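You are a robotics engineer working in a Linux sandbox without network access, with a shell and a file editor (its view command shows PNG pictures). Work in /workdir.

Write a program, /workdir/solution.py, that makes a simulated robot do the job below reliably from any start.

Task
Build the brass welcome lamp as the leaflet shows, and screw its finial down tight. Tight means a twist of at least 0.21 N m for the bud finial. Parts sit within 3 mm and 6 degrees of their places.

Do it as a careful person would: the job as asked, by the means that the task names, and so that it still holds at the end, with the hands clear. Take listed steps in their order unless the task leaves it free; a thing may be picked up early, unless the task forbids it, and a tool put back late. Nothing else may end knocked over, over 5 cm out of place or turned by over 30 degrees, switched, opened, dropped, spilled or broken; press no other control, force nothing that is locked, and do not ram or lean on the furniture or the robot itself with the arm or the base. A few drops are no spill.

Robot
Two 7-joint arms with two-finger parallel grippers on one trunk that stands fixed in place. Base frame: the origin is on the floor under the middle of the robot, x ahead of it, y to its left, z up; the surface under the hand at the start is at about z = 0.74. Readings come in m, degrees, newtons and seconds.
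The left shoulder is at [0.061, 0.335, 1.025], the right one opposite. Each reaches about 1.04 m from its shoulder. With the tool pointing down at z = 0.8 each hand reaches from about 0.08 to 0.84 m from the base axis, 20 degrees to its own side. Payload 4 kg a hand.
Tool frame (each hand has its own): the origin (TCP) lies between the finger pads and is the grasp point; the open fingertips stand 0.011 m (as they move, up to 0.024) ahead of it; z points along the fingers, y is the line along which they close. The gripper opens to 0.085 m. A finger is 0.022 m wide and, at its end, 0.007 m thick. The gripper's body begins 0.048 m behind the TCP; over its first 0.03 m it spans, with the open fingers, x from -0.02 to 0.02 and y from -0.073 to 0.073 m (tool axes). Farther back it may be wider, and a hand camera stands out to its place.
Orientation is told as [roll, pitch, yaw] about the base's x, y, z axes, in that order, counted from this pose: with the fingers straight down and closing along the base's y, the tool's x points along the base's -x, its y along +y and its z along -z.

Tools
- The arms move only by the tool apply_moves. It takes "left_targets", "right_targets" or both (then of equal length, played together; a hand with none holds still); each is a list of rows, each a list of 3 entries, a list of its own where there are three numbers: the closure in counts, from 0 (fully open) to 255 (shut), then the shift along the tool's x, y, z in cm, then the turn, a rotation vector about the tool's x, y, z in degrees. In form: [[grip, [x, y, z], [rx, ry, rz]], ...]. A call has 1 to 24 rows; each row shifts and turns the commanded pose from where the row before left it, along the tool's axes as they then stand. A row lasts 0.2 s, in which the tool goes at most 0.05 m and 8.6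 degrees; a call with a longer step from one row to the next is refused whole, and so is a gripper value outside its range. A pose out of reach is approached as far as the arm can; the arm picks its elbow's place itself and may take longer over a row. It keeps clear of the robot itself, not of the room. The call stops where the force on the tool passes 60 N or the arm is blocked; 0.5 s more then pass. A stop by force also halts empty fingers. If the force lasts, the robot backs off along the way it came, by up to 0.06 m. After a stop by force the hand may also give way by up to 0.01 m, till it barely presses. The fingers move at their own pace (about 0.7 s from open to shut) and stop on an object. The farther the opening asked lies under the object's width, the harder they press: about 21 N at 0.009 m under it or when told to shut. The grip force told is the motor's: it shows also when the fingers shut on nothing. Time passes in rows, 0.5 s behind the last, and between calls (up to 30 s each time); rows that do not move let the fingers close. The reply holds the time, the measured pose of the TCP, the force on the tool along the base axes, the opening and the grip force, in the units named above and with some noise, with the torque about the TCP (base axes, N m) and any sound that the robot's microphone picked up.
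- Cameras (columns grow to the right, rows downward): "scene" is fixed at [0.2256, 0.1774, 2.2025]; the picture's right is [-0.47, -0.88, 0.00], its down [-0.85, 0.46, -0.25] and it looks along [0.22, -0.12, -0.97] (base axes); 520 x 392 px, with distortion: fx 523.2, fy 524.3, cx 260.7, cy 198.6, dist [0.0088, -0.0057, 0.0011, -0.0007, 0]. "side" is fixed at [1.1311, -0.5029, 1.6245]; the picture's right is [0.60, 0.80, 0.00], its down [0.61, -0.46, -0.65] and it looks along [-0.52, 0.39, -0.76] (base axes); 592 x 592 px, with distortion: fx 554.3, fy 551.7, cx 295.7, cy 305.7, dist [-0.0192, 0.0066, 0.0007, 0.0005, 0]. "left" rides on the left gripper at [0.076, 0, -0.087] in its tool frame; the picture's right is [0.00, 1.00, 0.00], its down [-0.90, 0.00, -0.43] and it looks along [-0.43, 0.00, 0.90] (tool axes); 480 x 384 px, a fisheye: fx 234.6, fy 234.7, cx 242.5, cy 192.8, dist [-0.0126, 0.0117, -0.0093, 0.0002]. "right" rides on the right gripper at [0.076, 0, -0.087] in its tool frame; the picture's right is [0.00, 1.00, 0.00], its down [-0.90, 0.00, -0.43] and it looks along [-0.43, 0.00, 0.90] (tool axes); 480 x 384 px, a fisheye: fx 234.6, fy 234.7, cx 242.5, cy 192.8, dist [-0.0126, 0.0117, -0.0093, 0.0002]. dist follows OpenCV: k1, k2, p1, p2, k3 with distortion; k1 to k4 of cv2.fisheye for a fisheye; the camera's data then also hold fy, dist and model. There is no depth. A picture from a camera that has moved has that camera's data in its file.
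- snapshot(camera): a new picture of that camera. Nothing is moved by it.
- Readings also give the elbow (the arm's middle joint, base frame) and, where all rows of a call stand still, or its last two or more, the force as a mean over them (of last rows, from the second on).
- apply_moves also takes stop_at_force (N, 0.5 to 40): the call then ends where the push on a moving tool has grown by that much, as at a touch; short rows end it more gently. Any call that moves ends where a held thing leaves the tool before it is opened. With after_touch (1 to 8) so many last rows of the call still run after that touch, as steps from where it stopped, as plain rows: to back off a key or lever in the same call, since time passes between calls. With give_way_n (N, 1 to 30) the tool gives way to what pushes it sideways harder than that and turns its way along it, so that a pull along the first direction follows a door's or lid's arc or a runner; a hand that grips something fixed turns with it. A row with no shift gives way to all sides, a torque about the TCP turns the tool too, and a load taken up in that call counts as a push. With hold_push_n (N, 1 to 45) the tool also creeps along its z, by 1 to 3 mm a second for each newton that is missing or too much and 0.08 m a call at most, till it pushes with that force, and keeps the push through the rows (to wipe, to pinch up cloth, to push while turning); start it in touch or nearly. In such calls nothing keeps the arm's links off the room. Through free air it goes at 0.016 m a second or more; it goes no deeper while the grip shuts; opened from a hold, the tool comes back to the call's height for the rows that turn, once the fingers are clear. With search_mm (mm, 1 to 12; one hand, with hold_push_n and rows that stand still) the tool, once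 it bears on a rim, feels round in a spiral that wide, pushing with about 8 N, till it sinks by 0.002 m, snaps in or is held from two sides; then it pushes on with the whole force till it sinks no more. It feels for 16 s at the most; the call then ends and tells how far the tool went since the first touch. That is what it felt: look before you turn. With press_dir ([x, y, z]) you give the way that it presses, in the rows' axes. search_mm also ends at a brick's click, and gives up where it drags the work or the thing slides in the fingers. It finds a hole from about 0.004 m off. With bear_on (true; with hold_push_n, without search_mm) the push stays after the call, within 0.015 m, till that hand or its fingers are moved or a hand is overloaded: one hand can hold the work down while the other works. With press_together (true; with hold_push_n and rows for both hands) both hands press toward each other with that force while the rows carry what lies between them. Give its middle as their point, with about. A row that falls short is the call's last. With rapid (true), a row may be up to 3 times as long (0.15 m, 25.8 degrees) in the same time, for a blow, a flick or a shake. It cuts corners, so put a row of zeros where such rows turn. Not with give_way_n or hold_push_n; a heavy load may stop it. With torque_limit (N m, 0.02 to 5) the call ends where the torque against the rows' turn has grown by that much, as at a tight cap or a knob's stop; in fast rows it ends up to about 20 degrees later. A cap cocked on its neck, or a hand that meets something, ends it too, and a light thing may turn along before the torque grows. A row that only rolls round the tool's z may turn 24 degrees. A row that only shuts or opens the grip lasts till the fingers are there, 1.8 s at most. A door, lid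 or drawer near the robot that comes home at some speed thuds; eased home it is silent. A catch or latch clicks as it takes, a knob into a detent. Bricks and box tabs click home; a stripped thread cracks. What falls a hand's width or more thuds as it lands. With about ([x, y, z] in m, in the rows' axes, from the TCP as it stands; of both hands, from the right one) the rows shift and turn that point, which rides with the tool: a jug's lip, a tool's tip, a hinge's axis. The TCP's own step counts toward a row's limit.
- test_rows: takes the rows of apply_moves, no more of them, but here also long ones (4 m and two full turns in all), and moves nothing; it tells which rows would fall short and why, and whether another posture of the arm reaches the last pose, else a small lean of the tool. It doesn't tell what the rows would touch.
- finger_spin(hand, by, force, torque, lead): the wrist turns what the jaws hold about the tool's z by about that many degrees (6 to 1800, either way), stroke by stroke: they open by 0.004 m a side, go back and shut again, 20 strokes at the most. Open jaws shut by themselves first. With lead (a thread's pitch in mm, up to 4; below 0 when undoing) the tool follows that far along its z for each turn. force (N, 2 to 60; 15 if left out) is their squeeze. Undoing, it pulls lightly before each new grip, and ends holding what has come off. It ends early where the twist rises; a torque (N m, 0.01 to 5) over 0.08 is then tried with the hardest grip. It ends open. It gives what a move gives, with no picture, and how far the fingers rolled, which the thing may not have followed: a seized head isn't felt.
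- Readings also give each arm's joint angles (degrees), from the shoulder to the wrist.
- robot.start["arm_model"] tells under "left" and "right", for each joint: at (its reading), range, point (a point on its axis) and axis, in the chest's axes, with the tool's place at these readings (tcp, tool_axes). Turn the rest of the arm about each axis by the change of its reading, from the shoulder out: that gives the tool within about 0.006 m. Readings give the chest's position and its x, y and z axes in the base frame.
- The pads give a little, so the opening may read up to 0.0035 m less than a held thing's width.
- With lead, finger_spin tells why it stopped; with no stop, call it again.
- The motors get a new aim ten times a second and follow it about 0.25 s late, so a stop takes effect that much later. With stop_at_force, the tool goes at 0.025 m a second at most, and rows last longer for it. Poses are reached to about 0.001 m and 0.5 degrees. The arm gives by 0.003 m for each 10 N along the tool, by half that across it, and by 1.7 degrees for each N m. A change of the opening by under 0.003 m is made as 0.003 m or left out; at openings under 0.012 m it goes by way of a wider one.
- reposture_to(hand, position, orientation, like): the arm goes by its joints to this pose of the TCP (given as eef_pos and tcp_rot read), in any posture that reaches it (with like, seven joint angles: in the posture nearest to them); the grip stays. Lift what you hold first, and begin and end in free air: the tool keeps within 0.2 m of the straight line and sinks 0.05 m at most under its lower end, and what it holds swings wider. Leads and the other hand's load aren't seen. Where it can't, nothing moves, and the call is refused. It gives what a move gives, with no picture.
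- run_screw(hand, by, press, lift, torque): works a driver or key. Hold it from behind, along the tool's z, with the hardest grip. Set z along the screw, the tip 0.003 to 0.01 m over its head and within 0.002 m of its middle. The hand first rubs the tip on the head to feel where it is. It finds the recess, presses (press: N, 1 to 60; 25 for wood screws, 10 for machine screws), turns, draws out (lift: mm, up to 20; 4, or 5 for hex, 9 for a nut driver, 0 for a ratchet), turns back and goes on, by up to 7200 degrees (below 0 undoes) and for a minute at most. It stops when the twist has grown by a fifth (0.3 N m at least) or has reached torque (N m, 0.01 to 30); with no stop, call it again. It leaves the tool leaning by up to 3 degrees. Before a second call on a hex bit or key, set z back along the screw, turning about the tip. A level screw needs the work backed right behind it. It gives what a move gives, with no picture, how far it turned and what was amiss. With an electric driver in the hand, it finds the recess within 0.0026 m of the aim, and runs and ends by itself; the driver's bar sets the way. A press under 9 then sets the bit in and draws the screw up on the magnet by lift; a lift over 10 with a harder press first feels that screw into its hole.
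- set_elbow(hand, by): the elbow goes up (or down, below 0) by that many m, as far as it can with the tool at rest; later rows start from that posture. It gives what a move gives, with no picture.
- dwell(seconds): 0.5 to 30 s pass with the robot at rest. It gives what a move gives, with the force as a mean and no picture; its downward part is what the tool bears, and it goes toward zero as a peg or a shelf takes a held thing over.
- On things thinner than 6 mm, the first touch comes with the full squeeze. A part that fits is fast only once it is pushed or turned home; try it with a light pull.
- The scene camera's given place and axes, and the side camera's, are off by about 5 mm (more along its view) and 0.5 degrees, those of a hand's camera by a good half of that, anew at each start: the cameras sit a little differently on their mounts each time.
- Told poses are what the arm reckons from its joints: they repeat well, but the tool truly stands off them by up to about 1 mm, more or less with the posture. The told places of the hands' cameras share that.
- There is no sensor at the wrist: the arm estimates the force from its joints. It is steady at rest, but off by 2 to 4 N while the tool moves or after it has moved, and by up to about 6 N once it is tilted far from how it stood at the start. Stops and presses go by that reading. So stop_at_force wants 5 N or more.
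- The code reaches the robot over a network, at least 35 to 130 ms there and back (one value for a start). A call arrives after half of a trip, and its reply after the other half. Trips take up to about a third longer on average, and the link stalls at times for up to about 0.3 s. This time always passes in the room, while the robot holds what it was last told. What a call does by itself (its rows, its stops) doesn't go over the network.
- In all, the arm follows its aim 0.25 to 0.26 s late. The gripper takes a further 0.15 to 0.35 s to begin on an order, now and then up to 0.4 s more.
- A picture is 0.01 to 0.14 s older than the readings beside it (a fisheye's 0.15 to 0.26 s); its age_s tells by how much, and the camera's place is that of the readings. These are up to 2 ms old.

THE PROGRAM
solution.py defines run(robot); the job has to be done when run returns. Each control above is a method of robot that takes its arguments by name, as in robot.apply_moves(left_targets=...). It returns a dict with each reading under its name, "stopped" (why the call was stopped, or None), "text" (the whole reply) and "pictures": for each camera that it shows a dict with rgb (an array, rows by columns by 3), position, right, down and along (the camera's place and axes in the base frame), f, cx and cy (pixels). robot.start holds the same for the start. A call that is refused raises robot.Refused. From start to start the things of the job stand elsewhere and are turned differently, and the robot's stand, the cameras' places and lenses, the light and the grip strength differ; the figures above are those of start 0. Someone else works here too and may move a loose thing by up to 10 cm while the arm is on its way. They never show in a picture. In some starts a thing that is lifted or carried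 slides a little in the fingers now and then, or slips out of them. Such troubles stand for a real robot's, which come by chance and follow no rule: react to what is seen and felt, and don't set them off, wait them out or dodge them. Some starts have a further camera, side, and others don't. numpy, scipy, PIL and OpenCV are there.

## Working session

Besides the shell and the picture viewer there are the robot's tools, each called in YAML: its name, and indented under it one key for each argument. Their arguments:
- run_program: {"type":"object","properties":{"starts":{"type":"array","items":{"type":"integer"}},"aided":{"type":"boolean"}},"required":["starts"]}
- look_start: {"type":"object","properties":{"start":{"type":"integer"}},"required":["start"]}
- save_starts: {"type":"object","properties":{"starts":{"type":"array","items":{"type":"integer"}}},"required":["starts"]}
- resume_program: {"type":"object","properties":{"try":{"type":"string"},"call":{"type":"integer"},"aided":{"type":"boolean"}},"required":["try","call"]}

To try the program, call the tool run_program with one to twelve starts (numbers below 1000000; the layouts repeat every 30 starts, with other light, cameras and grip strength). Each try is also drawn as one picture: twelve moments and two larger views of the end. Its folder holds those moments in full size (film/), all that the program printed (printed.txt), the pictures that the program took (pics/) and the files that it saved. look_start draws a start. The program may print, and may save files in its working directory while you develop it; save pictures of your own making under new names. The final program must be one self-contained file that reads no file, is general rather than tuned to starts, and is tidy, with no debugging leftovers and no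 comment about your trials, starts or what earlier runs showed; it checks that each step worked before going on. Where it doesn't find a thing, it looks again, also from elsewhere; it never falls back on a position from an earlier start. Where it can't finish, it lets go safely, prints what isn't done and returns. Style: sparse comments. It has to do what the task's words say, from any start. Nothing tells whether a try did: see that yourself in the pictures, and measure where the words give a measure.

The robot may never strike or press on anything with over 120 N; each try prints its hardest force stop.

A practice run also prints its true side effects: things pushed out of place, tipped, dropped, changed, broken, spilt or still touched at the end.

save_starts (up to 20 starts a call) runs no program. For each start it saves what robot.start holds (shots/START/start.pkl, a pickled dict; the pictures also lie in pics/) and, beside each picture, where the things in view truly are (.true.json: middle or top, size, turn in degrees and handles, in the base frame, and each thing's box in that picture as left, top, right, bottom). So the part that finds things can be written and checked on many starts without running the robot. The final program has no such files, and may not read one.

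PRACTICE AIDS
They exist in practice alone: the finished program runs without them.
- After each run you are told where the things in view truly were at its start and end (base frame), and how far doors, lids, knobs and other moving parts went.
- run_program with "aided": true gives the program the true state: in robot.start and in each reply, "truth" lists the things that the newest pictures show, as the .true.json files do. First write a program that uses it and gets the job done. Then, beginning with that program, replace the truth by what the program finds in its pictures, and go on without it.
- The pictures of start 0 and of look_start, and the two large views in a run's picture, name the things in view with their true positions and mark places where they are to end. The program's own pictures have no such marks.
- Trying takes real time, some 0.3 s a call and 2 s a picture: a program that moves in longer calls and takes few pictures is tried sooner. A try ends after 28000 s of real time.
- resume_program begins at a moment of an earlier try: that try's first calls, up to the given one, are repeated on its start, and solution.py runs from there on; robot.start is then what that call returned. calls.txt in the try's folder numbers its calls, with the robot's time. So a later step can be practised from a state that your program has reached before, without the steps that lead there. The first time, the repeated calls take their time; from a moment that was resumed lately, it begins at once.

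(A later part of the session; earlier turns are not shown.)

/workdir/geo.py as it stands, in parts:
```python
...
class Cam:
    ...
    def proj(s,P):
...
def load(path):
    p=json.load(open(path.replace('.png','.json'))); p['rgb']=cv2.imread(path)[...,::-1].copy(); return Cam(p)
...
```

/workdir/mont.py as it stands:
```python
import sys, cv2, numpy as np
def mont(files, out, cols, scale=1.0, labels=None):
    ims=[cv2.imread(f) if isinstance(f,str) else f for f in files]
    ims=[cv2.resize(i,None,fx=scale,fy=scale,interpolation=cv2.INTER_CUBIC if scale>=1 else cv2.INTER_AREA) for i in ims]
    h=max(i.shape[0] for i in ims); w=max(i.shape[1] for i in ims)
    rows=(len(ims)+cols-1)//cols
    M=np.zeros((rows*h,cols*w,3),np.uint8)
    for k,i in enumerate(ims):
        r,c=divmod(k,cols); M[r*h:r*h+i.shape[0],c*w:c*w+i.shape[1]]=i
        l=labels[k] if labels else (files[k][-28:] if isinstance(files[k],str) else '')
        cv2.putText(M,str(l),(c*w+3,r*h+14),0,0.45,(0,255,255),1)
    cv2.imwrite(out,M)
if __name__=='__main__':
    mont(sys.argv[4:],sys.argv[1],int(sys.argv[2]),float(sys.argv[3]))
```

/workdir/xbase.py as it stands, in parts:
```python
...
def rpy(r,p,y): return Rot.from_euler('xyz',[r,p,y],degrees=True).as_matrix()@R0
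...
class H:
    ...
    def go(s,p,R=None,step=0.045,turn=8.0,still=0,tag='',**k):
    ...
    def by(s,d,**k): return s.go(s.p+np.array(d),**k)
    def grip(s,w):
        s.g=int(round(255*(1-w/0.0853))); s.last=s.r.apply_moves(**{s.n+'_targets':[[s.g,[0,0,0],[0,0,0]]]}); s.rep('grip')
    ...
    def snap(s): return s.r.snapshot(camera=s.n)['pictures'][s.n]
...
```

run_program:
  starts: [0,1,2,3,4,5,6,7,8,9]
  aided: true

```text
start 0: the program ran to its end; ended at 60 s after 41 calls; force stops 0; side effects: none; picture: runs/011_start0/film.png
truly, at the start (base frame, m): lamp foot middle [0.683, -0.118, 0.858], turned 89.0 degrees; bell sleeve middle [0.716, 0.008, 0.758], turned 82.0 degrees; large drip dish middle [0.654, 0.178, 0.749], turned -70.0 degrees; ball sleeve middle [0.564, -0.039, 0.76], turned -37.0 degrees; arm hub middle [0.559, 0.363, 0.752], turned -52.0 degrees; lamp arm middle [0.447, -0.259, 0.75], turned 179.0 degrees; oil cup middle [0.798, 0.048, 0.753], turned -26.0 degrees; lamp arm middle [0.69, -0.394, 0.75], turned -22.0 degrees; oil cup middle [0.637, -0.233, 0.753], turned 130.0 degrees; lamp arm middle [0.439, -0.356, 0.75], turned 125.0 degrees; oil cup middle [0.646, -0.311, 0.753], turned -49.0 degrees; lamp arm middle [0.55, -0.517, 0.75], turned -101.0 degrees; oil cup middle [0.72, -0.308, 0.753], turned -68.0 degrees; lamp arm middle [0.539, -0.322, 0.756], turned -77.0 degrees; oil cup middle [0.795, -0.256, 0.753], turned 114.0 degrees; lamp arm middle [0.707, -0.539, 0.75], turned 78.0 degrees
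truly, at the end (base frame, m): lamp foot middle [0.74, -0.149, 0.858], turned 88.0 degrees; bell sleeve middle [0.716, 0.008, 0.758], turned 82.0 degrees; large drip dish middle [0.654, 0.178, 0.749], turned -70.0 degrees; ball sleeve middle [0.564, -0.039, 0.76], turned -37.0 degrees; arm hub middle [0.559, 0.363, 0.752], turned -52.0 degrees; lamp arm middle [0.447, -0.259, 0.75], turned 179.0 degrees; oil cup middle [0.798, 0.048, 0.753], turned -26.0 degrees; lamp arm middle [0.69, -0.394, 0.75], turned -22.0 degrees; oil cup middle [0.637, -0.233, 0.753], turned 130.0 degrees; lamp arm middle [0.439, -0.356, 0.75], turned 125.0 degrees; oil cup middle [0.646, -0.311, 0.753], turned -49.0 degrees; lamp arm middle [0.55, -0.517, 0.75], turned -101.0 degrees; oil cup middle [0.72, -0.308, 0.753], turned -68.0 degrees; lamp arm middle [0.539, -0.322, 0.756], turned -77.0 degrees; oil cup middle [0.795, -0.256, 0.753], turned 114.0 degrees; lamp arm middle [0.707, -0.539, 0.75], turned 78.0 degrees

start 1: the program ran to its end; ended at 53 s after 40 calls; force stops 0; side effects: none; picture: runs/011_start1/film.png
truly, at the start (base frame, m): lamp foot middle [0.602, -0.087, 0.858], turned -92.0 degrees; bell sleeve middle [0.732, -0.064, 0.758], turned -125.0 degrees; large drip dish middle [0.672, 0.1, 0.749], turned -80.0 degrees; ball sleeve middle [0.435, 0.312, 0.76], turned -81.0 degrees; arm hub middle [0.537, 0.307, 0.752], turned -129.0 degrees; lamp arm middle [0.453, -0.174, 0.75], turned 43.0 degrees; oil cup middle [0.552, -0.217, 0.753], turned -64.0 degrees; lamp arm middle [0.371, -0.26, 0.75], turned 65.0 degrees; oil cup middle [0.691, -0.323, 0.753], turned 161.0 degrees; lamp arm middle [0.528, -0.365, 0.765], turned -3.0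 degrees; oil cup middle [0.649, -0.519, 0.753], turned -7.0 degrees; lamp arm middle [0.398, -0.5, 0.75], turned -64.0 degrees; oil cup middle [0.76, -0.224, 0.753], turned -40.0 degrees; lamp arm middle [0.556, -0.44, 0.761], turned 171.0 degrees; oil cup middle [0.737, -0.453, 0.753], turned 176.0 degrees; lamp arm middle [0.399, -0.366, 0.75], turned -140.0 degrees
truly, at the end (base frame, m): lamp foot middle [0.602, -0.087, 0.858], turned -92.0 degrees; bell sleeve middle [0.732, -0.064, 0.758], turned -125.0 degrees; large drip dish middle [0.672, 0.1, 0.749], turned -80.0 degrees; ball sleeve middle [0.435, 0.312, 0.76], turned -81.0 degrees; arm hub middle [0.537, 0.307, 0.752], turned -129.0 degrees; lamp arm middle [0.453, -0.174, 0.75], turned 43.0 degrees; oil cup middle [0.552, -0.217, 0.753], turned -64.0 degrees; lamp arm middle [0.371, -0.26, 0.75], turned 65.0 degrees; oil cup middle [0.691, -0.323, 0.753], turned 161.0 degrees; lamp arm middle [0.528, -0.365, 0.765], turned -3.0 degrees; oil cup middle [0.649, -0.519, 0.753], turned -7.0 degrees; lamp arm middle [0.398, -0.5, 0.75], turned -64.0 degrees; oil cup middle [0.76, -0.224, 0.753], turned -40.0 degrees; lamp arm middle [0.556, -0.44, 0.761], turned 171.0 degrees; oil cup middle [0.737, -0.453, 0.753], turned 176.0 degrees; lamp arm middle [0.399, -0.366, 0.75], turned -140.0 degrees

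start 2: the program ran to its end; ended at 56 s after 40 calls; force stops 0; side effects: none; picture: runs/011_start2/film.png
truly, at the start (base frame, m): lamp foot middle [0.653, 0.005, 0.858], turned 69.0 degrees; bell sleeve middle [0.516, -0.134, 0.758], turned -76.0 degrees; large drip dish middle [0.63, 0.18, 0.749], turned -90.0 degrees; ball sleeve middle [0.444, 0.129, 0.76], turned -154.0 degrees; arm hub middle [0.522, 0.312, 0.752], turned -95.0 degrees; lamp arm middle [0.475, -0.223, 0.763], turned 104.0 degrees; oil cup middle [0.764, -0.268, 0.753], turned -135.0 degrees; lamp arm middle [0.426, -0.129, 0.75], turned -28.0 degrees; oil cup middle [0.6, -0.437, 0.753], turned -43.0 degrees; lamp arm middle [0.435, -0.462, 0.748], turned 6.0 degrees; oil cup middle [0.801, -0.34, 0.753], turned 80.0 degrees; lamp arm middle [0.383, -0.278, 0.75], turned -96.0 degrees; oil cup middle [0.489, -0.053, 0.753], turned -132.0 degrees; lamp arm middle [0.565, -0.518, 0.75], turned 168.0 degrees; oil cup middle [0.695, -0.149, 0.753], turned 6.0 degrees; lamp arm middle [0.617, -0.354, 0.75], turned 117.0 degrees
truly, at the end (base frame, m): lamp foot middle [0.653, 0.005, 0.858], turned 69.0 degrees; bell sleeve middle [0.516, -0.134, 0.758], turned -76.0 degrees; large drip dish middle [0.63, 0.18, 0.749], turned -90.0 degrees; ball sleeve middle [0.444, 0.129, 0.76], turned -154.0 degrees; arm hub middle [0.522, 0.312, 0.752], turned -95.0 degrees; lamp arm middle [0.475, -0.223, 0.763], turned 104.0 degrees; oil cup middle [0.764, -0.268, 0.753], turned -135.0 degrees; lamp arm middle [0.426, -0.129, 0.75], turned -28.0 degrees; oil cup middle [0.6, -0.437, 0.753], turned -43.0 degrees; lamp arm middle [0.435, -0.462, 0.748], turned 6.0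 degrees; oil cup middle [0.801, -0.34, 0.753], turned 80.0 degrees; lamp arm middle [0.383, -0.278, 0.75], turned -96.0 degrees; oil cup middle [0.489, -0.053, 0.753], turned -132.0 degrees; lamp arm middle [0.565, -0.518, 0.75], turned 168.0 degrees; oil cup middle [0.695, -0.149, 0.753], turned 6.0 degrees; lamp arm middle [0.617, -0.354, 0.75], turned 117.0 degrees

start 3: the program ran to its end; ended at 52 s after 40 calls; force stops 0; side effects: none; picture: runs/011_start3/film.png
truly, at the start (base frame, m): lamp foot middle [0.688, 0.062, 0.858], turned 77.0 degrees; bell sleeve middle [0.455, 0.143, 0.758], turned -111.0 degrees; large drip dish middle [0.675, 0.288, 0.749], turned 5.0 degrees; ball sleeve middle [0.512, -0.036, 0.76], turned -5.0 degrees; arm hub middle [0.515, 0.281, 0.752], turned 148.0 degrees; lamp arm middle [0.655, -0.09, 0.75], turned 27.0 degrees; oil cup middle [0.382, -0.357, 0.753], turned 120.0 degrees; lamp arm middle [0.511, 0.051, 0.75], turned 42.0 degrees; oil cup middle [0.663, -0.178, 0.753], turned 142.0 degrees; lamp arm middle [0.417, -0.018, 0.75], turned -122.0 degrees; oil cup middle [0.649, -0.291, 0.753], turned -100.0 degrees; lamp arm middle [0.542, -0.47, 0.75], turned -137.0 degrees; oil cup middle [0.739, -0.169, 0.753], turned -82.0 degrees; lamp arm middle [0.502, -0.309, 0.765], turned 2.0 degrees; oil cup middle [0.388, -0.27, 0.753], turned -33.0 degrees; lamp arm middle [0.531, -0.21, 0.761], turned -174.0 degrees
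truly, at the end (base frame, m): lamp foot middle [0.688, 0.062, 0.858], turned 77.0 degrees; bell sleeve middle [0.455, 0.143, 0.758], turned -111.0 degrees; large drip dish middle [0.675, 0.288, 0.749], turned 5.0 degrees; ball sleeve middle [0.512, -0.036, 0.76], turned -5.0 degrees; arm hub middle [0.515, 0.281, 0.752], turned 148.0 degrees; lamp arm middle [0.655, -0.09, 0.75], turned 27.0 degrees; oil cup middle [0.382, -0.357, 0.753], turned 120.0 degrees; lamp arm middle [0.511, 0.051, 0.75], turned 42.0 degrees; oil cup middle [0.663, -0.178, 0.753], turned 142.0 degrees; lamp arm middle [0.417, -0.018, 0.75], turned -122.0 degrees; oil cup middle [0.649, -0.291, 0.753], turned -100.0 degrees; lamp arm middle [0.542, -0.47, 0.75], turned -137.0 degrees; oil cup middle [0.739, -0.169, 0.753], turned -82.0 degrees; lamp arm middle [0.502, -0.309, 0.765], turned 2.0 degrees; oil cup middle [0.388, -0.27, 0.753], turned -33.0 degrees; lamp arm middle [0.531, -0.21, 0.761], turned -174.0 degrees

start 4: the program ran to its end; ended at 55 s after 40 calls; force stops 0; side effects: none; picture: runs/011_start4/film.png
truly, at the start (base frame, m): lamp foot middle [0.514, 0.159, 0.858], turned 180.0 degrees; bell sleeve middle [0.372, 0.193, 0.758], turned -56.0 degrees; large drip dish middle [0.555, 0.37, 0.749], turned -87.0 degrees; ball sleeve middle [0.692, 0.166, 0.76], turned -28.0 degrees; arm hub middle [0.391, 0.593, 0.752], turned 152.0 degrees; lamp arm middle [0.326, -0.118, 0.75], turned -176.0 degrees; oil cup middle [0.602, 0.007, 0.753], turned -86.0 degrees; lamp arm middle [0.44, 0.028, 0.75], turned -33.0 degrees; oil cup middle [0.633, -0.338, 0.753], turned -127.0 degrees; lamp arm middle [0.358, 0.062, 0.75], turned -86.0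 degrees; oil cup middle [0.631, -0.206, 0.753], turned -91.0 degrees; lamp arm middle [0.427, -0.352, 0.75], turned -159.0 degrees; oil cup middle [0.749, -0.146, 0.753], turned 92.0 degrees; lamp arm middle [0.334, -0.041, 0.75], turned 52.0 degrees; oil cup middle [0.529, -0.229, 0.753], turned 9.0 degrees; lamp arm middle [0.335, -0.222, 0.75], turned 83.0 degrees
truly, at the end (base frame, m): lamp foot middle [0.514, 0.159, 0.858], turned 180.0 degrees; bell sleeve middle [0.372, 0.193, 0.758], turned -56.0 degrees; large drip dish middle [0.555, 0.37, 0.749], turned -87.0 degrees; ball sleeve middle [0.692, 0.166, 0.76], turned -28.0 degrees; arm hub middle [0.391, 0.593, 0.752], turned 152.0 degrees; lamp arm middle [0.326, -0.118, 0.75], turned -176.0 degrees; oil cup middle [0.602, 0.007, 0.753], turned -86.0 degrees; lamp arm middle [0.44, 0.028, 0.75], turned -33.0 degrees; oil cup middle [0.633, -0.338, 0.753], turned -127.0 degrees; lamp arm middle [0.358, 0.062, 0.75], turned -86.0 degrees; oil cup middle [0.631, -0.206, 0.753], turned -91.0 degrees; lamp arm middle [0.427, -0.352, 0.75], turned -159.0 degrees; oil cup middle [0.749, -0.146, 0.753], turned 92.0 degrees; lamp arm middle [0.334, -0.041, 0.75], turned 52.0 degrees; oil cup middle [0.529, -0.229, 0.753], turned 9.0 degrees; lamp arm middle [0.335, -0.222, 0.75], turned 83.0 degrees

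start 5: the program ran to its end; ended at 56 s after 41 calls; force stops 0; side effects: none; picture: runs/011_start5/film.png
truly, at the start (base frame, m): lamp foot middle [0.556, -0.013, 0.858], turned -89.0 degrees; bell sleeve middle [0.348, -0.038, 0.758], turned -33.0 degrees; large drip dish middle [0.568, 0.193, 0.749], turned -104.0 degrees; ball sleeve middle [0.664, -0.051, 0.76], turned -88.0 degrees; arm hub middle [0.365, 0.247, 0.752], turned 54.0 degrees; lamp arm middle [0.454, -0.049, 0.75], turned 90.0 degrees; oil cup middle [0.704, -0.141, 0.753], turned -80.0 degrees; lamp arm middle [0.482, -0.502, 0.75], turned -167.0 degrees; oil cup middle [0.551, -0.394, 0.753], turned 178.0 degrees; lamp arm middle [0.338, -0.326, 0.75], turned -15.0 degrees; oil cup middle [0.613, -0.181, 0.753], turned -154.0 degrees; lamp arm middle [0.353, -0.457, 0.75], turned 71.0 degrees; oil cup middle [0.504, -0.147, 0.753], turned -27.0 degrees; lamp arm middle [0.537, -0.27, 0.748], turned 159.0 degrees; oil cup middle [0.617, -0.491, 0.753], turned 158.0 degrees; lamp arm middle [0.443, -0.41, 0.765], turned 0.0 degrees
truly, at the end (base frame, m): lamp foot middle [0.556, -0.013, 0.858], turned -89.0 degrees; bell sleeve middle [0.348, -0.038, 0.758], turned -33.0 degrees; large drip dish middle [0.568, 0.193, 0.749], turned -104.0 degrees; ball sleeve middle [0.664, -0.051, 0.76], turned -88.0 degrees; arm hub middle [0.365, 0.247, 0.752], turned 54.0 degrees; lamp arm middle [0.454, -0.049, 0.75], turned 90.0 degrees; oil cup middle [0.704, -0.141, 0.753], turned -80.0 degrees; lamp arm middle [0.482, -0.502, 0.75], turned -167.0 degrees; oil cup middle [0.551, -0.394, 0.753], turned 178.0 degrees; lamp arm middle [0.338, -0.326, 0.75], turned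 -15.0 degrees; oil cup middle [0.613, -0.181, 0.753], turned -154.0 degrees; lamp arm middle [0.353, -0.457, 0.75], turned 71.0 degrees; oil cup middle [0.504, -0.147, 0.753], turned -27.0 degrees; lamp arm middle [0.537, -0.27, 0.748], turned 159.0 degrees; oil cup middle [0.617, -0.491, 0.753], turned 158.0 degrees; lamp arm middle [0.443, -0.41, 0.765], turned 0.0 degrees

start 6: the program ran to its end; ended at 54 s after 40 calls; force stops 0; side effects: none; picture: runs/011_start6/film.png
truly, at the start (base frame, m): lamp foot middle [0.583, 0.062, 0.858], turned 0.0 degrees; bell sleeve middle [0.713, 0.067, 0.758], turned -120.0 degrees; large drip dish middle [0.679, 0.238, 0.749], turned 72.0 degrees; ball sleeve middle [0.41, 0.046, 0.76], turned 18.0 degrees; arm hub middle [0.5, 0.25, 0.752], turned 107.0 degrees; lamp arm middle [0.67, -0.087, 0.75], turned -52.0 degrees; oil cup middle [0.529, -0.442, 0.753], turned 107.0 degrees; lamp arm middle [0.574, -0.046, 0.75], turned 10.0 degrees; oil cup middle [0.432, -0.09, 0.753], turned -24.0 degrees; lamp arm middle [0.58, -0.24, 0.75], turned -107.0 degrees; oil cup middle [0.403, -0.194, 0.753], turned 81.0 degrees; lamp arm middle [0.483, 0.029, 0.75], turned 98.0 degrees; oil cup middle [0.757, -0.16, 0.753], turned 102.0 degrees; lamp arm middle [0.366, -0.291, 0.75], turned -19.0 degrees; oil cup middle [0.742, -0.43, 0.753], turned 117.0 degrees; lamp arm middle [0.71, -0.357, 0.75], turned 146.0 degrees
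truly, at the end (base frame, m): lamp foot middle [0.583, 0.062, 0.858], turned 0.0 degrees; bell sleeve middle [0.713, 0.067, 0.758], turned -120.0 degrees; large drip dish middle [0.679, 0.238, 0.749], turned 72.0 degrees; ball sleeve middle [0.41, 0.046, 0.76], turned 18.0 degrees; arm hub middle [0.5, 0.25, 0.752], turned 107.0 degrees; lamp arm middle [0.67, -0.087, 0.75], turned -52.0 degrees; oil cup middle [0.529, -0.442, 0.753], turned 107.0 degrees; lamp arm middle [0.574, -0.046, 0.75], turned 10.0 degrees; oil cup middle [0.432, -0.09, 0.753], turned -24.0 degrees; lamp arm middle [0.58, -0.24, 0.75], turned -107.0 degrees; oil cup middle [0.403, -0.194, 0.753], turned 81.0 degrees; lamp arm middle [0.483, 0.029, 0.75], turned 98.0 degrees; oil cup middle [0.757, -0.16, 0.753], turned 102.0 degrees; lamp arm middle [0.366, -0.291, 0.75], turned -19.0 degrees; oil cup middle [0.742, -0.43, 0.753], turned 117.0 degrees; lamp arm middle [0.71, -0.357, 0.75], turned 146.0 degrees

start 7: the program ran to its end; ended at 58 s after 41 calls; force stops 0; side effects: none; picture: runs/011_start7/film.png
truly, at the start (base frame, m): lamp foot middle [0.567, -0.007, 0.858], turned -95.0 degrees; bell sleeve middle [0.435, -0.075, 0.758], turned 111.0 degrees; large drip dish middle [0.62, 0.179, 0.749], turned -109.0 degrees; ball sleeve middle [0.383, 0.089, 0.76], turned -43.0 degrees; arm hub middle [0.423, 0.287, 0.752], turned -30.0 degrees; lamp arm middle [0.637, -0.147, 0.75], turned -1.0 degrees; oil cup middle [0.54, -0.211, 0.753], turned -39.0 degrees; lamp arm middle [0.358, -0.418, 0.75], turned 152.0 degrees; oil cup middle [0.335, -0.32, 0.753], turned 31.0 degrees; lamp arm middle [0.343, -0.142, 0.75], turned -42.0 degrees; oil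 cup middle [0.699, -0.418, 0.753], turned -127.0 degrees; lamp arm middle [0.442, -0.184, 0.76], turned -151.0 degrees; oil cup middle [0.509, -0.117, 0.753], turned 84.0 degrees; lamp arm middle [0.418, -0.491, 0.75], turned -147.0 degrees; oil cup middle [0.571, -0.321, 0.753], turned 62.0 degrees; lamp arm middle [0.548, -0.419, 0.75], turned 62.0 degrees
truly, at the end (base frame, m): lamp foot middle [0.567, -0.007, 0.858], turned -95.0 degrees; bell sleeve middle [0.435, -0.075, 0.758], turned 111.0 degrees; large drip dish middle [0.62, 0.179, 0.749], turned -109.0 degrees; ball sleeve middle [0.383, 0.089, 0.76], turned -43.0 degrees; arm hub middle [0.423, 0.287, 0.752], turned -30.0 degrees; lamp arm middle [0.637, -0.147, 0.75], turned -1.0 degrees; oil cup middle [0.54, -0.211, 0.753], turned -39.0 degrees; lamp arm middle [0.358, -0.418, 0.75], turned 152.0 degrees; oil cup middle [0.335, -0.32, 0.753], turned 31.0 degrees; lamp arm middle [0.343, -0.142, 0.75], turned -42.0 degrees; oil cup middle [0.699, -0.418, 0.753], turned -127.0 degrees; lamp arm middle [0.442, -0.184, 0.76], turned -151.0 degrees; oil cup middle [0.509, -0.117, 0.753], turned 84.0 degrees; lamp arm middle [0.418, -0.491, 0.75], turned -147.0 degrees; oil cup middle [0.571, -0.321, 0.753], turned 62.0 degrees; lamp arm middle [0.548, -0.419, 0.75], turned 62.0 degrees

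start 8: the program ran to its end; ended at 51 s after 40 calls; force stops 0; side effects: none; picture: runs/011_start8/film.png
truly, at the start (base frame, m): lamp foot middle [0.499, 0.047, 0.858], turned -95.0 degrees; bell sleeve middle [0.513, 0.288, 0.758], turned -180.0 degrees; large drip dish middle [0.695, 0.265, 0.749], turned 106.0 degrees; ball sleeve middle [0.717, 0.123, 0.76], turned 92.0 degrees; arm hub middle [0.527, 0.478, 0.752], turned 51.0 degrees; lamp arm middle [0.628, -0.023, 0.75], turned -140.0 degrees; oil cup middle [0.755, -0.02, 0.753], turned 127.0 degrees; lamp arm middle [0.696, -0.026, 0.75], turned -93.0 degrees; oil cup middle [0.642, -0.16, 0.753], turned -60.0 degrees; lamp arm middle [0.543, -0.19, 0.765], turned 0.0 degrees; oil cup middle [0.79, -0.397, 0.753], turned -1.0 degrees; lamp arm middle [0.443, -0.23, 0.75], turned 103.0 degrees; oil cup middle [0.622, 0.102, 0.753], turned 44.0 degrees; lamp arm middle [0.555, -0.28, 0.765], turned -72.0 degrees; oil cup middle [0.767, -0.164, 0.753], turned -157.0 degrees; lamp arm middle [0.547, -0.431, 0.75], turned 150.0 degrees
truly, at the end (base frame, m): lamp foot middle [0.499, 0.047, 0.858], turned -95.0 degrees; bell sleeve middle [0.513, 0.288, 0.758], turned -180.0 degrees; large drip dish middle [0.695, 0.265, 0.749], turned 106.0 degrees; ball sleeve middle [0.717, 0.123, 0.76], turned 92.0 degrees; arm hub middle [0.527, 0.478, 0.752], turned 51.0 degrees; lamp arm middle [0.628, -0.023, 0.75], turned -140.0 degrees; oil cup middle [0.755, -0.02, 0.753], turned 127.0 degrees; lamp arm middle [0.696, -0.026, 0.75], turned -93.0 degrees; oil cup middle [0.642, -0.16, 0.753], turned -60.0 degrees; lamp arm middle [0.543, -0.19, 0.765], turned 0.0 degrees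; oil cup middle [0.79, -0.397, 0.753], turned -1.0 degrees; lamp arm middle [0.443, -0.23, 0.75], turned 103.0 degrees; oil cup middle [0.622, 0.102, 0.753], turned 44.0 degrees; lamp arm middle [0.555, -0.28, 0.765], turned -72.0 degrees; oil cup middle [0.767, -0.164, 0.753], turned -157.0 degrees; lamp arm middle [0.547, -0.431, 0.75], turned 150.0 degrees

start 9: the program ran to its end; ended at 52 s after 40 calls; force stops 0; side effects: none; picture: runs/011_start9/film.png
truly, at the start (base frame, m): lamp foot middle [0.584, -0.004, 0.858], turned 104.0 degrees; bell sleeve middle [0.731, 0.134, 0.758], turned 129.0 degrees; large drip dish middle [0.527, 0.224, 0.749], turned -6.0 degrees; ball sleeve middle [0.568, 0.459, 0.76], turned -32.0 degrees; arm hub middle [0.564, 0.363, 0.752], turned -99.0 degrees; lamp arm middle [0.374, -0.115, 0.75], turned -70.0 degrees; oil cup middle [0.394, -0.232, 0.753], turned -110.0 degrees; lamp arm middle [0.596, -0.348, 0.75], turned 175.0 degrees; oil cup middle [0.739, 0.058, 0.753], turned 17.0 degrees; lamp arm middle [0.474, -0.031, 0.75], turned 83.0 degrees; oil cup middle [0.742, -0.242, 0.753], turned -46.0 degrees; lamp arm middle [0.398, 0.087, 0.75], turned 49.0 degrees; oil cup middle [0.696, -0.38, 0.753], turned -14.0 degrees; lamp arm middle [0.835, -0.279, 0.75], turned 44.0 degrees; oil cup middle [0.707, -0.046, 0.753], turned 149.0 degrees; lamp arm middle [0.481, -0.422, 0.752], turned -89.0 degrees
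truly, at the end (base frame, m): lamp foot middle [0.584, -0.004, 0.858], turned 104.0 degrees; bell sleeve middle [0.731, 0.134, 0.758], turned 129.0 degrees; large drip dish middle [0.527, 0.224, 0.749], turned -6.0 degrees; ball sleeve middle [0.568, 0.459, 0.76], turned -32.0 degrees; arm hub middle [0.564, 0.363, 0.752], turned -99.0 degrees; lamp arm middle [0.374, -0.115, 0.75], turned -70.0 degrees; oil cup middle [0.394, -0.232, 0.753], turned -110.0 degrees; lamp arm middle [0.596, -0.348, 0.75], turned 175.0 degrees; oil cup middle [0.739, 0.058, 0.753], turned 17.0 degrees; lamp arm middle [0.474, -0.031, 0.75], turned 83.0 degrees; oil cup middle [0.742, -0.242, 0.753], turned -46.0 degrees; lamp arm middle [0.398, 0.087, 0.75], turned 49.0 degrees; oil cup middle [0.696, -0.38, 0.753], turned -14.0 degrees; lamp arm middle [0.835, -0.279, 0.75], turned 44.0 degrees; oil cup middle [0.707, -0.046, 0.753], turned 149.0 degrees; lamp arm middle [0.481, -0.422, 0.752], turned -89.0 degrees
```

```bash
cd /workdir; ls runs; cut -c1-250 runs/*_start5/log.txt | head -30
```

```text
003_start4
004_start0
005_start0
006_start0
007_start0
008_start4
009_start0
010_start0
011_start0
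011_start1
011_start2
011_start3
011_start4
011_start5
011_start6
011_start7
011_start8
011_start9
 l t 0.9 p [0.4365 0.0557 1.0604] e [0.5 0.2 0.4] [ 0.  -0.1  0. ] F [0.6, -0.6, 0.5] M [0.07, 0.03, -0.05] w 0.0852 0.0 q [ 20  24 -26  76  10  82 135] 
 r t 1.7 p [ 0.4101 -0.3321  1.073 ] e [ 0.   0.3 -0.2] [-0.1 -0.2 -0. ] F [1.3, -0.5, 1.3] M [0.09, 0.18, -0.28] w 0.0852 0.1 q [118 -39  74  97  37  94 136] 
 r t 4.6 p [ 0.36   -0.4995  1.1204] e [0.  0.5 0.4] [ 0.2 -0.1  0.2] F [0.4, 0.9, 0.3] M [-0.13, 0.18, -0.1] w 0.0852 0.1 q [ 81 -24  82  90  24  93  92] 
repost r t 10.1 p [ 0.3603 -0.4998  1.1201] e [0.3 0.2 0.1] [-0.2 -0.   0.2] F [0.8, 0.7, 3.0] M [-0.25, 0.17, -0.11] w 0.0852 0.1 q [-24   4   6  89   0  87 120] 
 l t 13.2 p [0.3602 0.5005 1.1206] e [0.2 0.5 0.6] [0.  0.3 0. ] F [-0.4, -0.7, 0.7] M [0.25, 0.05, -0.2] w 0.0852 0.0 q [-23   4   8  88   0  88 120] 
 l t 14.8 p [0.4205 0.5267 1.0302] e [0.5 0.7 0.2] [ 0.1  0.3 -0.2] F [0.5, -0.1, 1.0] M [0.12, 0.09, -0.29] w 0.0852 0.1 q [-23  15   7  92  -2  73 121] 
 l t 16.6 p [0.4197 0.3761 1.0305] e [-0.3  0.1  0.5] [-0.  -0.1 -0.1] F [-0.4, 0.8, 0.9] M [-0.01, -0.08, -0.21] w 0.0852 0.0 q [ -8   9   0 100   0  71  98] 
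 l t 18.3 p [0.4197 0.2263 1.0304] e [-0.3  0.3  0.4] [-0.  -0.1 -0.1] F [-0.1, 0.1, 1.4] M [0.07, -0.04, -0.23] w 0.0852 0.1 q [ 8 11 -9 98  2 72 72] 
 l t 20.1 p [0.4203 0.0762 1.0299] e [ 0.3  0.2 -0.1] [ 0.1 -0.1 -0.1] F [-0.2, 1.1, -0.8] M [-0.08, 0.14, -0.19] w 0.0852 0.1 q [ 26  20 -12  86   4  75  51] 
 l t 26.2 p [0.6202 0.0761 1.0299] e [ 0.2  0.1 -0.1] [ 0.   0.3 -0.2] F [0.0, -0.5, 0.2] M [0.09, 0.04, -0.22] w 0.0852 0.1 q [  32   47   25   41  -18   96 -106] 
 l t 28.0 p [0.6201 0.2266 1.0302] e [0.1 0.6 0.2] [ 0.   0.2 -0.2] F [-1.6, 0.5, 1.8] M [0.08, -0.22, -0.19] w 0.0852 0.1 q [ 23  39  28  56 -17  88 -90] 
 l t 29.8 p [0.6193 0.3767 1.0299] e [-0.7  0.7 -0.1] [-0.2 -0.   0.2] F [-1.4, -0.1, 1.4] M [0.1, -0.29, -0.07] w 0.0852 0.1 q [  8  37  28  59 -17  87 -74] 
 l t 31.6 p [0.6194 0.527  1.0302] e [-0.6  1.   0.2] [-0.2 -0.   0.2] F [0.9, 0.0, -0.7] M [0.05, 0.07, -0.13] w 0.0852 0.2 q [ -9  42  28  49 -18  92 -61] 
 l t 34.6 p [0.3592 0.5003 1.1199] e [-0.8  0.3 -0.1] [ 0.1 -0.3  0.1] F [1.5, -0.9, 0.3] M [0.21, 0.3, -0.33] w 0.0852 0.1 q [-16   4  15  89  -1  87  31] 
 r t 36.1 p [ 0.4192 -0.526   1.0293] e [-0.8  0.  -0.7] [ 0.2 -0.1 -0.3] F [-0.5, -0.1, -0.6] M [-0.19, -0.01, -0.1] w 0.0852 0.1 q [-27  15   2  92  -1  73 119] 
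 r t 37.9 p [ 0.42   -0.3757  1.0303] e [0.  0.3 0.3] [ 0.1 -0.1 -0.3] F [2.7, -1.2, 0.8] M [0.1, 0.26, -0.21] w 0.0852 0.1 q [-12   9  -5 100   1  71  96] 
 r t 39.7 p [ 0.4207 -0.2258  1.0305] e [0.7 0.2 0.5] [ 0.1 -0.1 -0.3] F [1.3, -1.8, 0.5] M [0.17, 0.24, -0.13] w 0.0852 0.1 q [  4  11 -14  98   3  72  71] 
 r t 41.5 p [ 0.4211 -0.0757  1.0313] e [1.1 0.3 1.3] [ 0.1 -0.1 -0.3] F [-0.1, 0.6, 1.0] M [-0.19, -0.05, -0.16] w 0.0852 0.1 q [ 22  20 -19  86   7  75  48] 
 r t 47.6 p [ 0.6212 -0.0773  1.0311] e [ 1.2 -1.3  1.1] [ 0.1 -0.  -0.4] F [-0.2, 0.1, 1.6] M [-0.16, 0.03, -0.24] w 0.0852 0.1 q [  31   46   21   41  -15   95 -108] 
 r t 49.4 p [ 0.6202 -0.2271  1.031 ] e [ 0.2 -1.1  1. ] [ 0.2 -0.  -0.5] F [1.1, -1.3, 1.5] M [0.08, 0.3, -0.17] w 0.0852 0.0 q [ 20  38  21  57 -13  88 -93] 
 r t 51.2 p [ 0.6197 -0.3769  1.0298] e [-0.3 -0.9 -0.2] [ 0.2 -0.  -0.4] F [0.1, 0.3, 1.2] M [-0.12, 0.11, -0.22] w 0.0852 0.0 q [  5  37  22  59 -13  86 -77] 
 r t 52.9 p [ 0.6188 -0.5267  1.0296] e [-1.2 -0.7 -0.4] [ 0.2 -0.  -0.4] F [0.5, 1.0, -0.2] M [-0.18, 0.2, -0.16] w 0.0852 0.0 q [-11  42  22  49 -15  91 -63] 
 r t 55.9 p [ 0.3583 -0.4997  1.1198] e [-1.7  0.3 -0.2] [ 0.2 -0.1 -0.2] F [2.0, -1.0, 1.9] M [0.05, 0.27, -0.12] w 0.0852 0.2 q [-22   4   9  89  -1  87  31] 
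```

```bash
cd /workdir; cut -c1-190 runs/011_start0/log.txt | tail -12; python3 mont.py v/a.png 4 0.75 $(ls runs/011_start0/pics/*.png | tail -16)
```

```text
 l t 31.3 p [0.6189 0.3769 1.0308] e [-1.1  0.9  0.8] [-0.1  0.2 -0.1] F [-0.7, 2.0, 0.3] M [-0.19, -0.1, 0.02] w 0.0853 0.0 q [  6  37  23  59 -13  87 -76] 
 l t 33.3 p [0.6185 0.5268 1.0301] e [-1.5  0.8  0.1] [-0.   0.1  0.2] F [0.0, 2.0, 0.1] M [-0.25, 0.02, -0.02] w 0.0853 0.0 q [-10  42  23  49 -15  91 -63] 
 l t 36.4 p [0.358  0.4995 1.1198] e [-2.  -0.5 -0.2] [0.2 0.  0. ] F [1.0, -1.7, 0.9] M [0.33, 0.21, -0.18] w 0.0853 0.1 q [-19   4  11  89  -1  87  31] 
 r t 38.1 p [ 0.4202 -0.5259  1.0279] e [ 0.2  0.1 -2.1] [-0.  -0.2 -0.2] F [-0.3, 1.0, 0.3] M [-0.14, 0.16, 0.02] w 0.0853 0.0 q [  0  17  38  93 -11  74 130] 
 r t 40.0 p [ 0.4203 -0.3755  1.0284] e [ 0.3  0.5 -1.6] [-0.  -0.2 -0.2] F [0.0, -1.5, 0.3] M [0.29, 0.03, 0.0] w 0.0853 0.0 q [ 18   9  30 101  -5  71 103] 
 r t 42.0 p [ 0.4207 -0.2256  1.0282] e [ 0.7  0.4 -1.8] [-0.1 -0.2 -0.2] F [-0.5, -0.4, -0.1] M [0.1, -0.06, 0.11] w 0.0853 0.0 q [36 11 24 99 -4 71 79] 
 r t 44.0 p [ 0.4203 -0.0758  1.0283] e [ 0.3  0.2 -1.7] [-0.1 -0.2 -0.2] F [0.7, -1.0, 0.8] M [0.14, -0.08, 0.03] w 0.0853 0.0 q [49 19 20 87 -6 75 61] 
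 r t 50.4 p [ 0.6207 -0.0762  1.0286] e [ 0.7 -0.2 -1.4] [-0.2 -0.1  0. ] F [-0.9, 0.8, 1.0] M [-0.1, -0.13, -0.08] w 0.0853 0.1 q [ 41  50  53  42 -38  99 -98] 
 r t 52.4 p [ 0.6201 -0.2267  1.0291] e [ 0.1 -0.7 -0.9] [-0.  -0.2 -0.1] F [-0.6, 0.6, 0.5] M [0.04, 0.06, 0.06] w 0.0853 0.1 q [ 34  44  56  58 -35  93 -79] 
 r t 54.4 p [ 0.6195 -0.3766  1.0284] e [-0.5 -0.6 -1.6] [-0.  -0.2 -0.1] F [-0.2, -0.7, -0.1] M [0.16, 0.06, 0.03] w 0.0853 0.1 q [ 20  43  56  60 -34  92 -64] 
 r t 56.3 p [ 0.6191 -0.5259  1.0285] e [-0.9  0.1 -1.5] [-0.  -0.2  0. ] F [0.0, 0.2, 0.8] M [0.15, 0.12, 0.09] w 0.0853 0.1 q [  0  47  54  51 -36  96 -52] 
 r t 59.5 p [ 0.3589 -0.4994  1.1179] e [-1.1  0.6 -2.1] [ 0.1 -0.2  0.1] F [1.4, -0.5, 0.9] M [0.12, 0.18, -0.14] w 0.0853 0.0 q [ 9  4 43 90 -3 87 34] 
```

View /workdir/v/a.png

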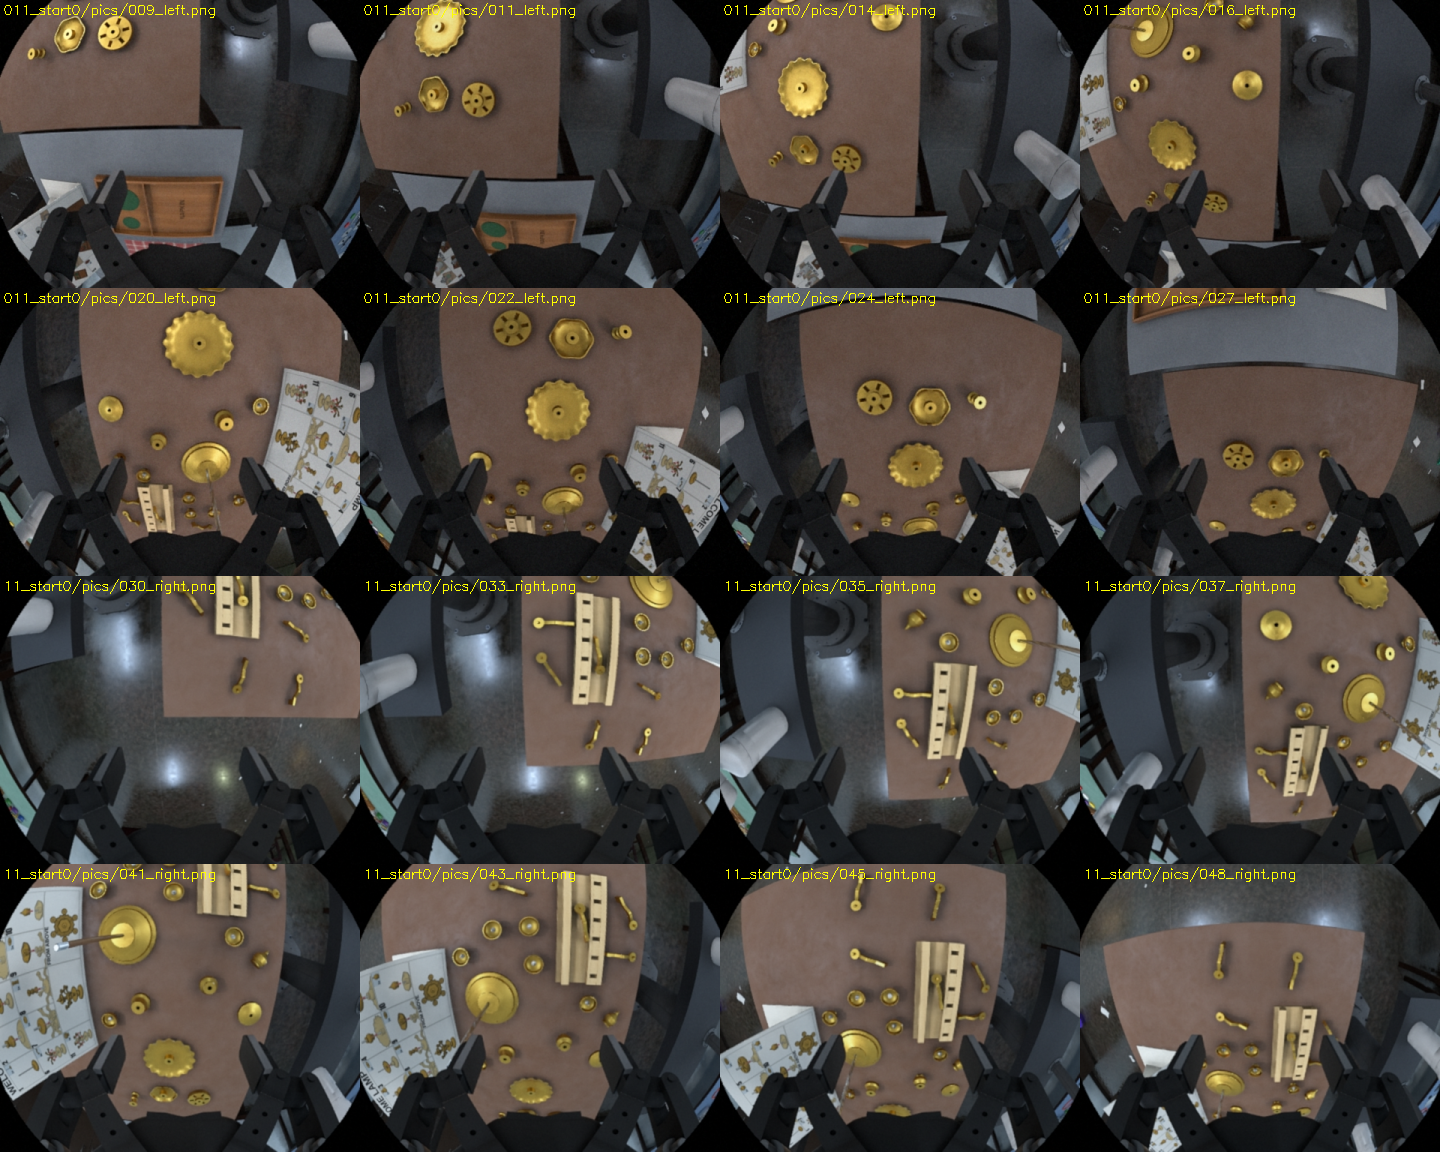

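```bash
cd /workdir; cat > ortho.py <<'E'
from geo import *
import glob,sys
def views(run): return [load(f) for f in sorted(glob.glob(f'runs/{run}/pics/*.png')) if not f.split('/')[-1].startswith('000')]
def ortho(V,s=0.0015,z=0.75):
    X,Y=np.meshgrid(np.arange(1.05,0.25,-s),np.arange(0.7,-0.7,-s),indexing='ij'); P=np.stack([X,Y,X*0+z],-1)
    best=np.full(X.shape,1e9); M=np.zeros(X.shape+(3,),np.uint8)
    for c in V:
        uv=c.proj(P).astype(np.float32); I=cv2.remap(c.rgb,uv[...,0],uv[...,1],cv2.INTER_CUBIC)
        d=np.linalg.norm(P-c.p,axis=-1)+((uv[...,1]>222)|(uv[...,1]<2))*1
        k=d<best; M[k]=I[k]; best[k]=d[k]
    for x in np.arange(0.3,1.01,0.1): cv2.putText(M,'%.1f'%x,(2,int((1.05-x)/s)+4),0,0.4,(0,255,255),1)
    for y in np.arange(-0.6,0.61,0.1): cv2.putText(M,'%.1f'%y,(int((0.7-y)/s)-10,M.shape[0]-4),0,0.4,(0,255,255),1)
    return M
if __name__=='__main__':
    from mont import mont
    mont([ortho(views(r))[...,::-1].copy() for r in sys.argv[1:]],'v/a.png',1 if len(sys.argv)<4 else 2,1.0,sys.argv[1:])
E
python3 ortho.py 011_start2 011_start5
python3 - <<'E'
from geo import *
for s in range(30):
    o=[]
    for h in ('left','right'):
        c=load(f'shots/{s}/pics/000_{h}.png')
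        X,Y=np.meshgrid(np.arange(0.42,0.75,0.005),np.arange(-0.5,0.5,0.005)); uv=c.proj(np.stack([X,Y,X*0+0.74],-1)).reshape(-1,2).astype(int)
        uv=uv[(uv[:,0]>20)&(uv[:,0]<460)&(uv[:,1]>0)&(uv[:,1]<220)]
        px=c.rgb[uv[:,1],uv[:,0]].astype(float); m=np.median(px,0); ch=np.median(px/px[:,1:2].clip(1),0)
        o.append(f'{m[1]:.0f} {ch[0]:.2f} {ch[2]:.2f}')
    print(s,*o,sep='|',end='    ' if s%3<2 else '\n')
E
```

```text
0|79 1.25 0.87|88 1.19 0.89    1|83 1.20 0.89|89 1.22 0.87    2|88 1.20 0.91|91 1.23 0.88
3|98 1.21 0.90|90 1.19 0.89    4|93 1.20 0.86|101 1.26 0.85    5|97 1.22 0.87|95 1.18 0.89
6|104 1.18 0.89|92 1.19 0.90    7|100 1.15 0.92|96 1.16 0.89    8|102 1.12 0.95|106 1.19 0.91
9|94 1.16 0.90|90 1.22 0.87    10|87 1.20 0.90|85 1.17 0.91    11|96 1.20 0.90|90 1.18 0.90
12|90 1.18 0.90|90 1.22 0.87    13|102 1.22 0.88|104 1.25 0.88    14|101 1.20 0.89|101 1.20 0.88
15|84 0.96 1.00|102 1.21 0.88    16|94 1.21 0.87|108 1.25 0.85    17|85 1.27 0.86|98 1.24 0.86
18|93 1.23 0.88|108 1.25 0.86    19|107 1.13 0.92|96 1.20 0.89    20|61 1.15 0.92|112 1.20 0.87
21|94 1.20 0.89|88 1.21 0.89    22|86 1.19 0.91|99 1.20 0.86    23|81 1.19 0.87|84 1.25 0.85
24|95 1.26 0.85|97 1.24 0.88    25|94 1.23 0.90|87 1.21 0.89    26|101 1.19 0.90|111 1.17 0.91
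27|98 1.18 0.89|105 1.19 0.89    28|102 1.16 0.90|99 1.24 0.85    29|93 1.28 0.86|96 1.16 0.89
```

View /workdir/v/a.png

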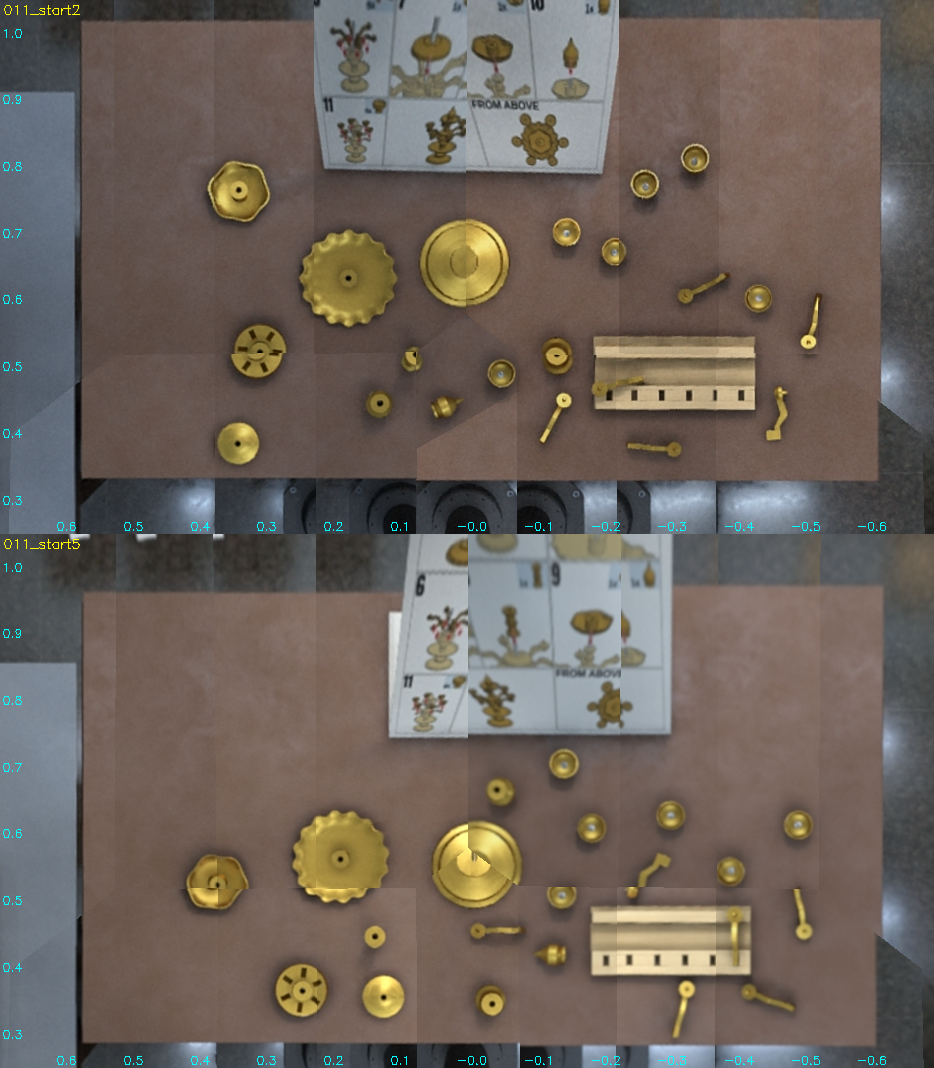

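```bash
cd /workdir; cat > ex4.py <<'E'
def run(robot):
    L=H(robot,'left'); R=H(robot,'right')
    for h in (L,R): h.go([h.p[0]-0.02,h.p[1],max(h.p[2],1.06)])
    for h,sg in ((R,-1),(L,1)): h.go([0.36,0.5*sg,1.12],rpy(0,0,180-90*sg))
    def orbit(h,c,specs):
        for yaw,pitch,back,side in specs:
            G=rpy(0,pitch,yaw); p=np.array(c)-G[:,2]*back-G[:,0]*side
            if abs(yaw-h.yaw)>50: h.go([h.p[0],h.p[1],0.88])
            h.go(p,G,still=2); h.snap()
    orbit(R,[0.435,-0.462,0.75],[(y,0,0.05,0.04) for y in (270,210,150,90,30)]+[(90,-30,0.07,0.02),(270,-30,0.07,0.02)])
    orbit(R,[0.565,-0.518,0.76],[(258,-40,0.07,0.0),(258,0,0.05,0.03),(168,0,0.05,0.03),(78,0,0.05,0.03),(78,-40,0.07,0.0)])
    R.go([0.75,-0.5,0.9],rpy(0,0,90)); R.go([0.72,-0.50,0.78],rpy(0,0,90),still=2)
    for w in (0.0853,0.06,0.04,0.02,0.007): R.grip(w); R.by([0,0,0],still=1); R.snap()
    R.by([0,0,0.2]); R.go([0.36,-0.5,1.12],rpy(0,0,180))
    L.go([0.42,0.1,1.0])
    orbit(L,[0.44,0.035,0.756],[(y,0,0.06,0.03) for y in (30,90,150,210,270)]+[(300,-20,0.07,0.02),(20,-35,0.07,0.01)])
    L.by([0,0,0.2])
E
cat xbase.py ex4.py > solution.py
```

```text
(no output)
```

run_program:
  starts: [2]
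  aided: true

```text
start 2: the program ran to its end; ended at 116 s after 79 calls; force stops 0; side effects: none; picture: runs/012_start2/film.png
truly, at the start (base frame, m): lamp foot middle [0.653, 0.005, 0.858], turned 69.0 degrees; bell sleeve middle [0.516, -0.134, 0.758], turned -76.0 degrees; large drip dish middle [0.63, 0.18, 0.749], turned -90.0 degrees; ball sleeve middle [0.444, 0.129, 0.76], turned -154.0 degrees; arm hub middle [0.522, 0.312, 0.752], turned -95.0 degrees; lamp arm middle [0.475, -0.223, 0.763], turned 104.0 degrees; oil cup middle [0.764, -0.268, 0.753], turned -135.0 degrees; lamp arm middle [0.426, -0.129, 0.75], turned -28.0 degrees; oil cup middle [0.6, -0.437, 0.753], turned -43.0 degrees; lamp arm middle [0.435, -0.462, 0.748], turned 6.0 degrees; oil cup middle [0.801, -0.34, 0.753], turned 80.0 degrees; lamp arm middle [0.383, -0.278, 0.75], turned -96.0 degrees; oil cup middle [0.489, -0.053, 0.753], turned -132.0 degrees; lamp arm middle [0.565, -0.518, 0.75], turned 168.0 degrees; oil cup middle [0.695, -0.149, 0.753], turned 6.0 degrees; lamp arm middle [0.617, -0.354, 0.75], turned 117.0 degrees
truly, at the end (base frame, m): lamp foot middle [0.653, 0.005, 0.858], turned 69.0 degrees; bell sleeve middle [0.516, -0.134, 0.758], turned -76.0 degrees; large drip dish middle [0.63, 0.18, 0.749], turned -90.0 degrees; ball sleeve middle [0.444, 0.129, 0.76], turned -154.0 degrees; arm hub middle [0.522, 0.312, 0.752], turned -95.0 degrees; lamp arm middle [0.475, -0.223, 0.763], turned 104.0 degrees; oil cup middle [0.764, -0.268, 0.753], turned -135.0 degrees; lamp arm middle [0.426, -0.129, 0.75], turned -28.0 degrees; oil cup middle [0.6, -0.437, 0.753], turned -43.0 degrees; lamp arm middle [0.435, -0.462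, 0.748], turned 6.0 degrees; oil cup middle [0.801, -0.34, 0.753], turned 80.0 degrees; lamp arm middle [0.383, -0.278, 0.75], turned -96.0 degrees; oil cup middle [0.489, -0.053, 0.753], turned -132.0 degrees; lamp arm middle [0.565, -0.518, 0.75], turned 168.0 degrees; oil cup middle [0.695, -0.149, 0.753], turned 6.0 degrees; lamp arm middle [0.617, -0.354, 0.75], turned 117.0 degrees
```

```bash
cd /workdir; grep -i stopped runs/012_start2/log.txt | cut -c1-250; python3 mont.py v/a.png 6 0.6 $(ls runs/012_start2/pics/*.png | tail -24)
```

```text
(no output)
```

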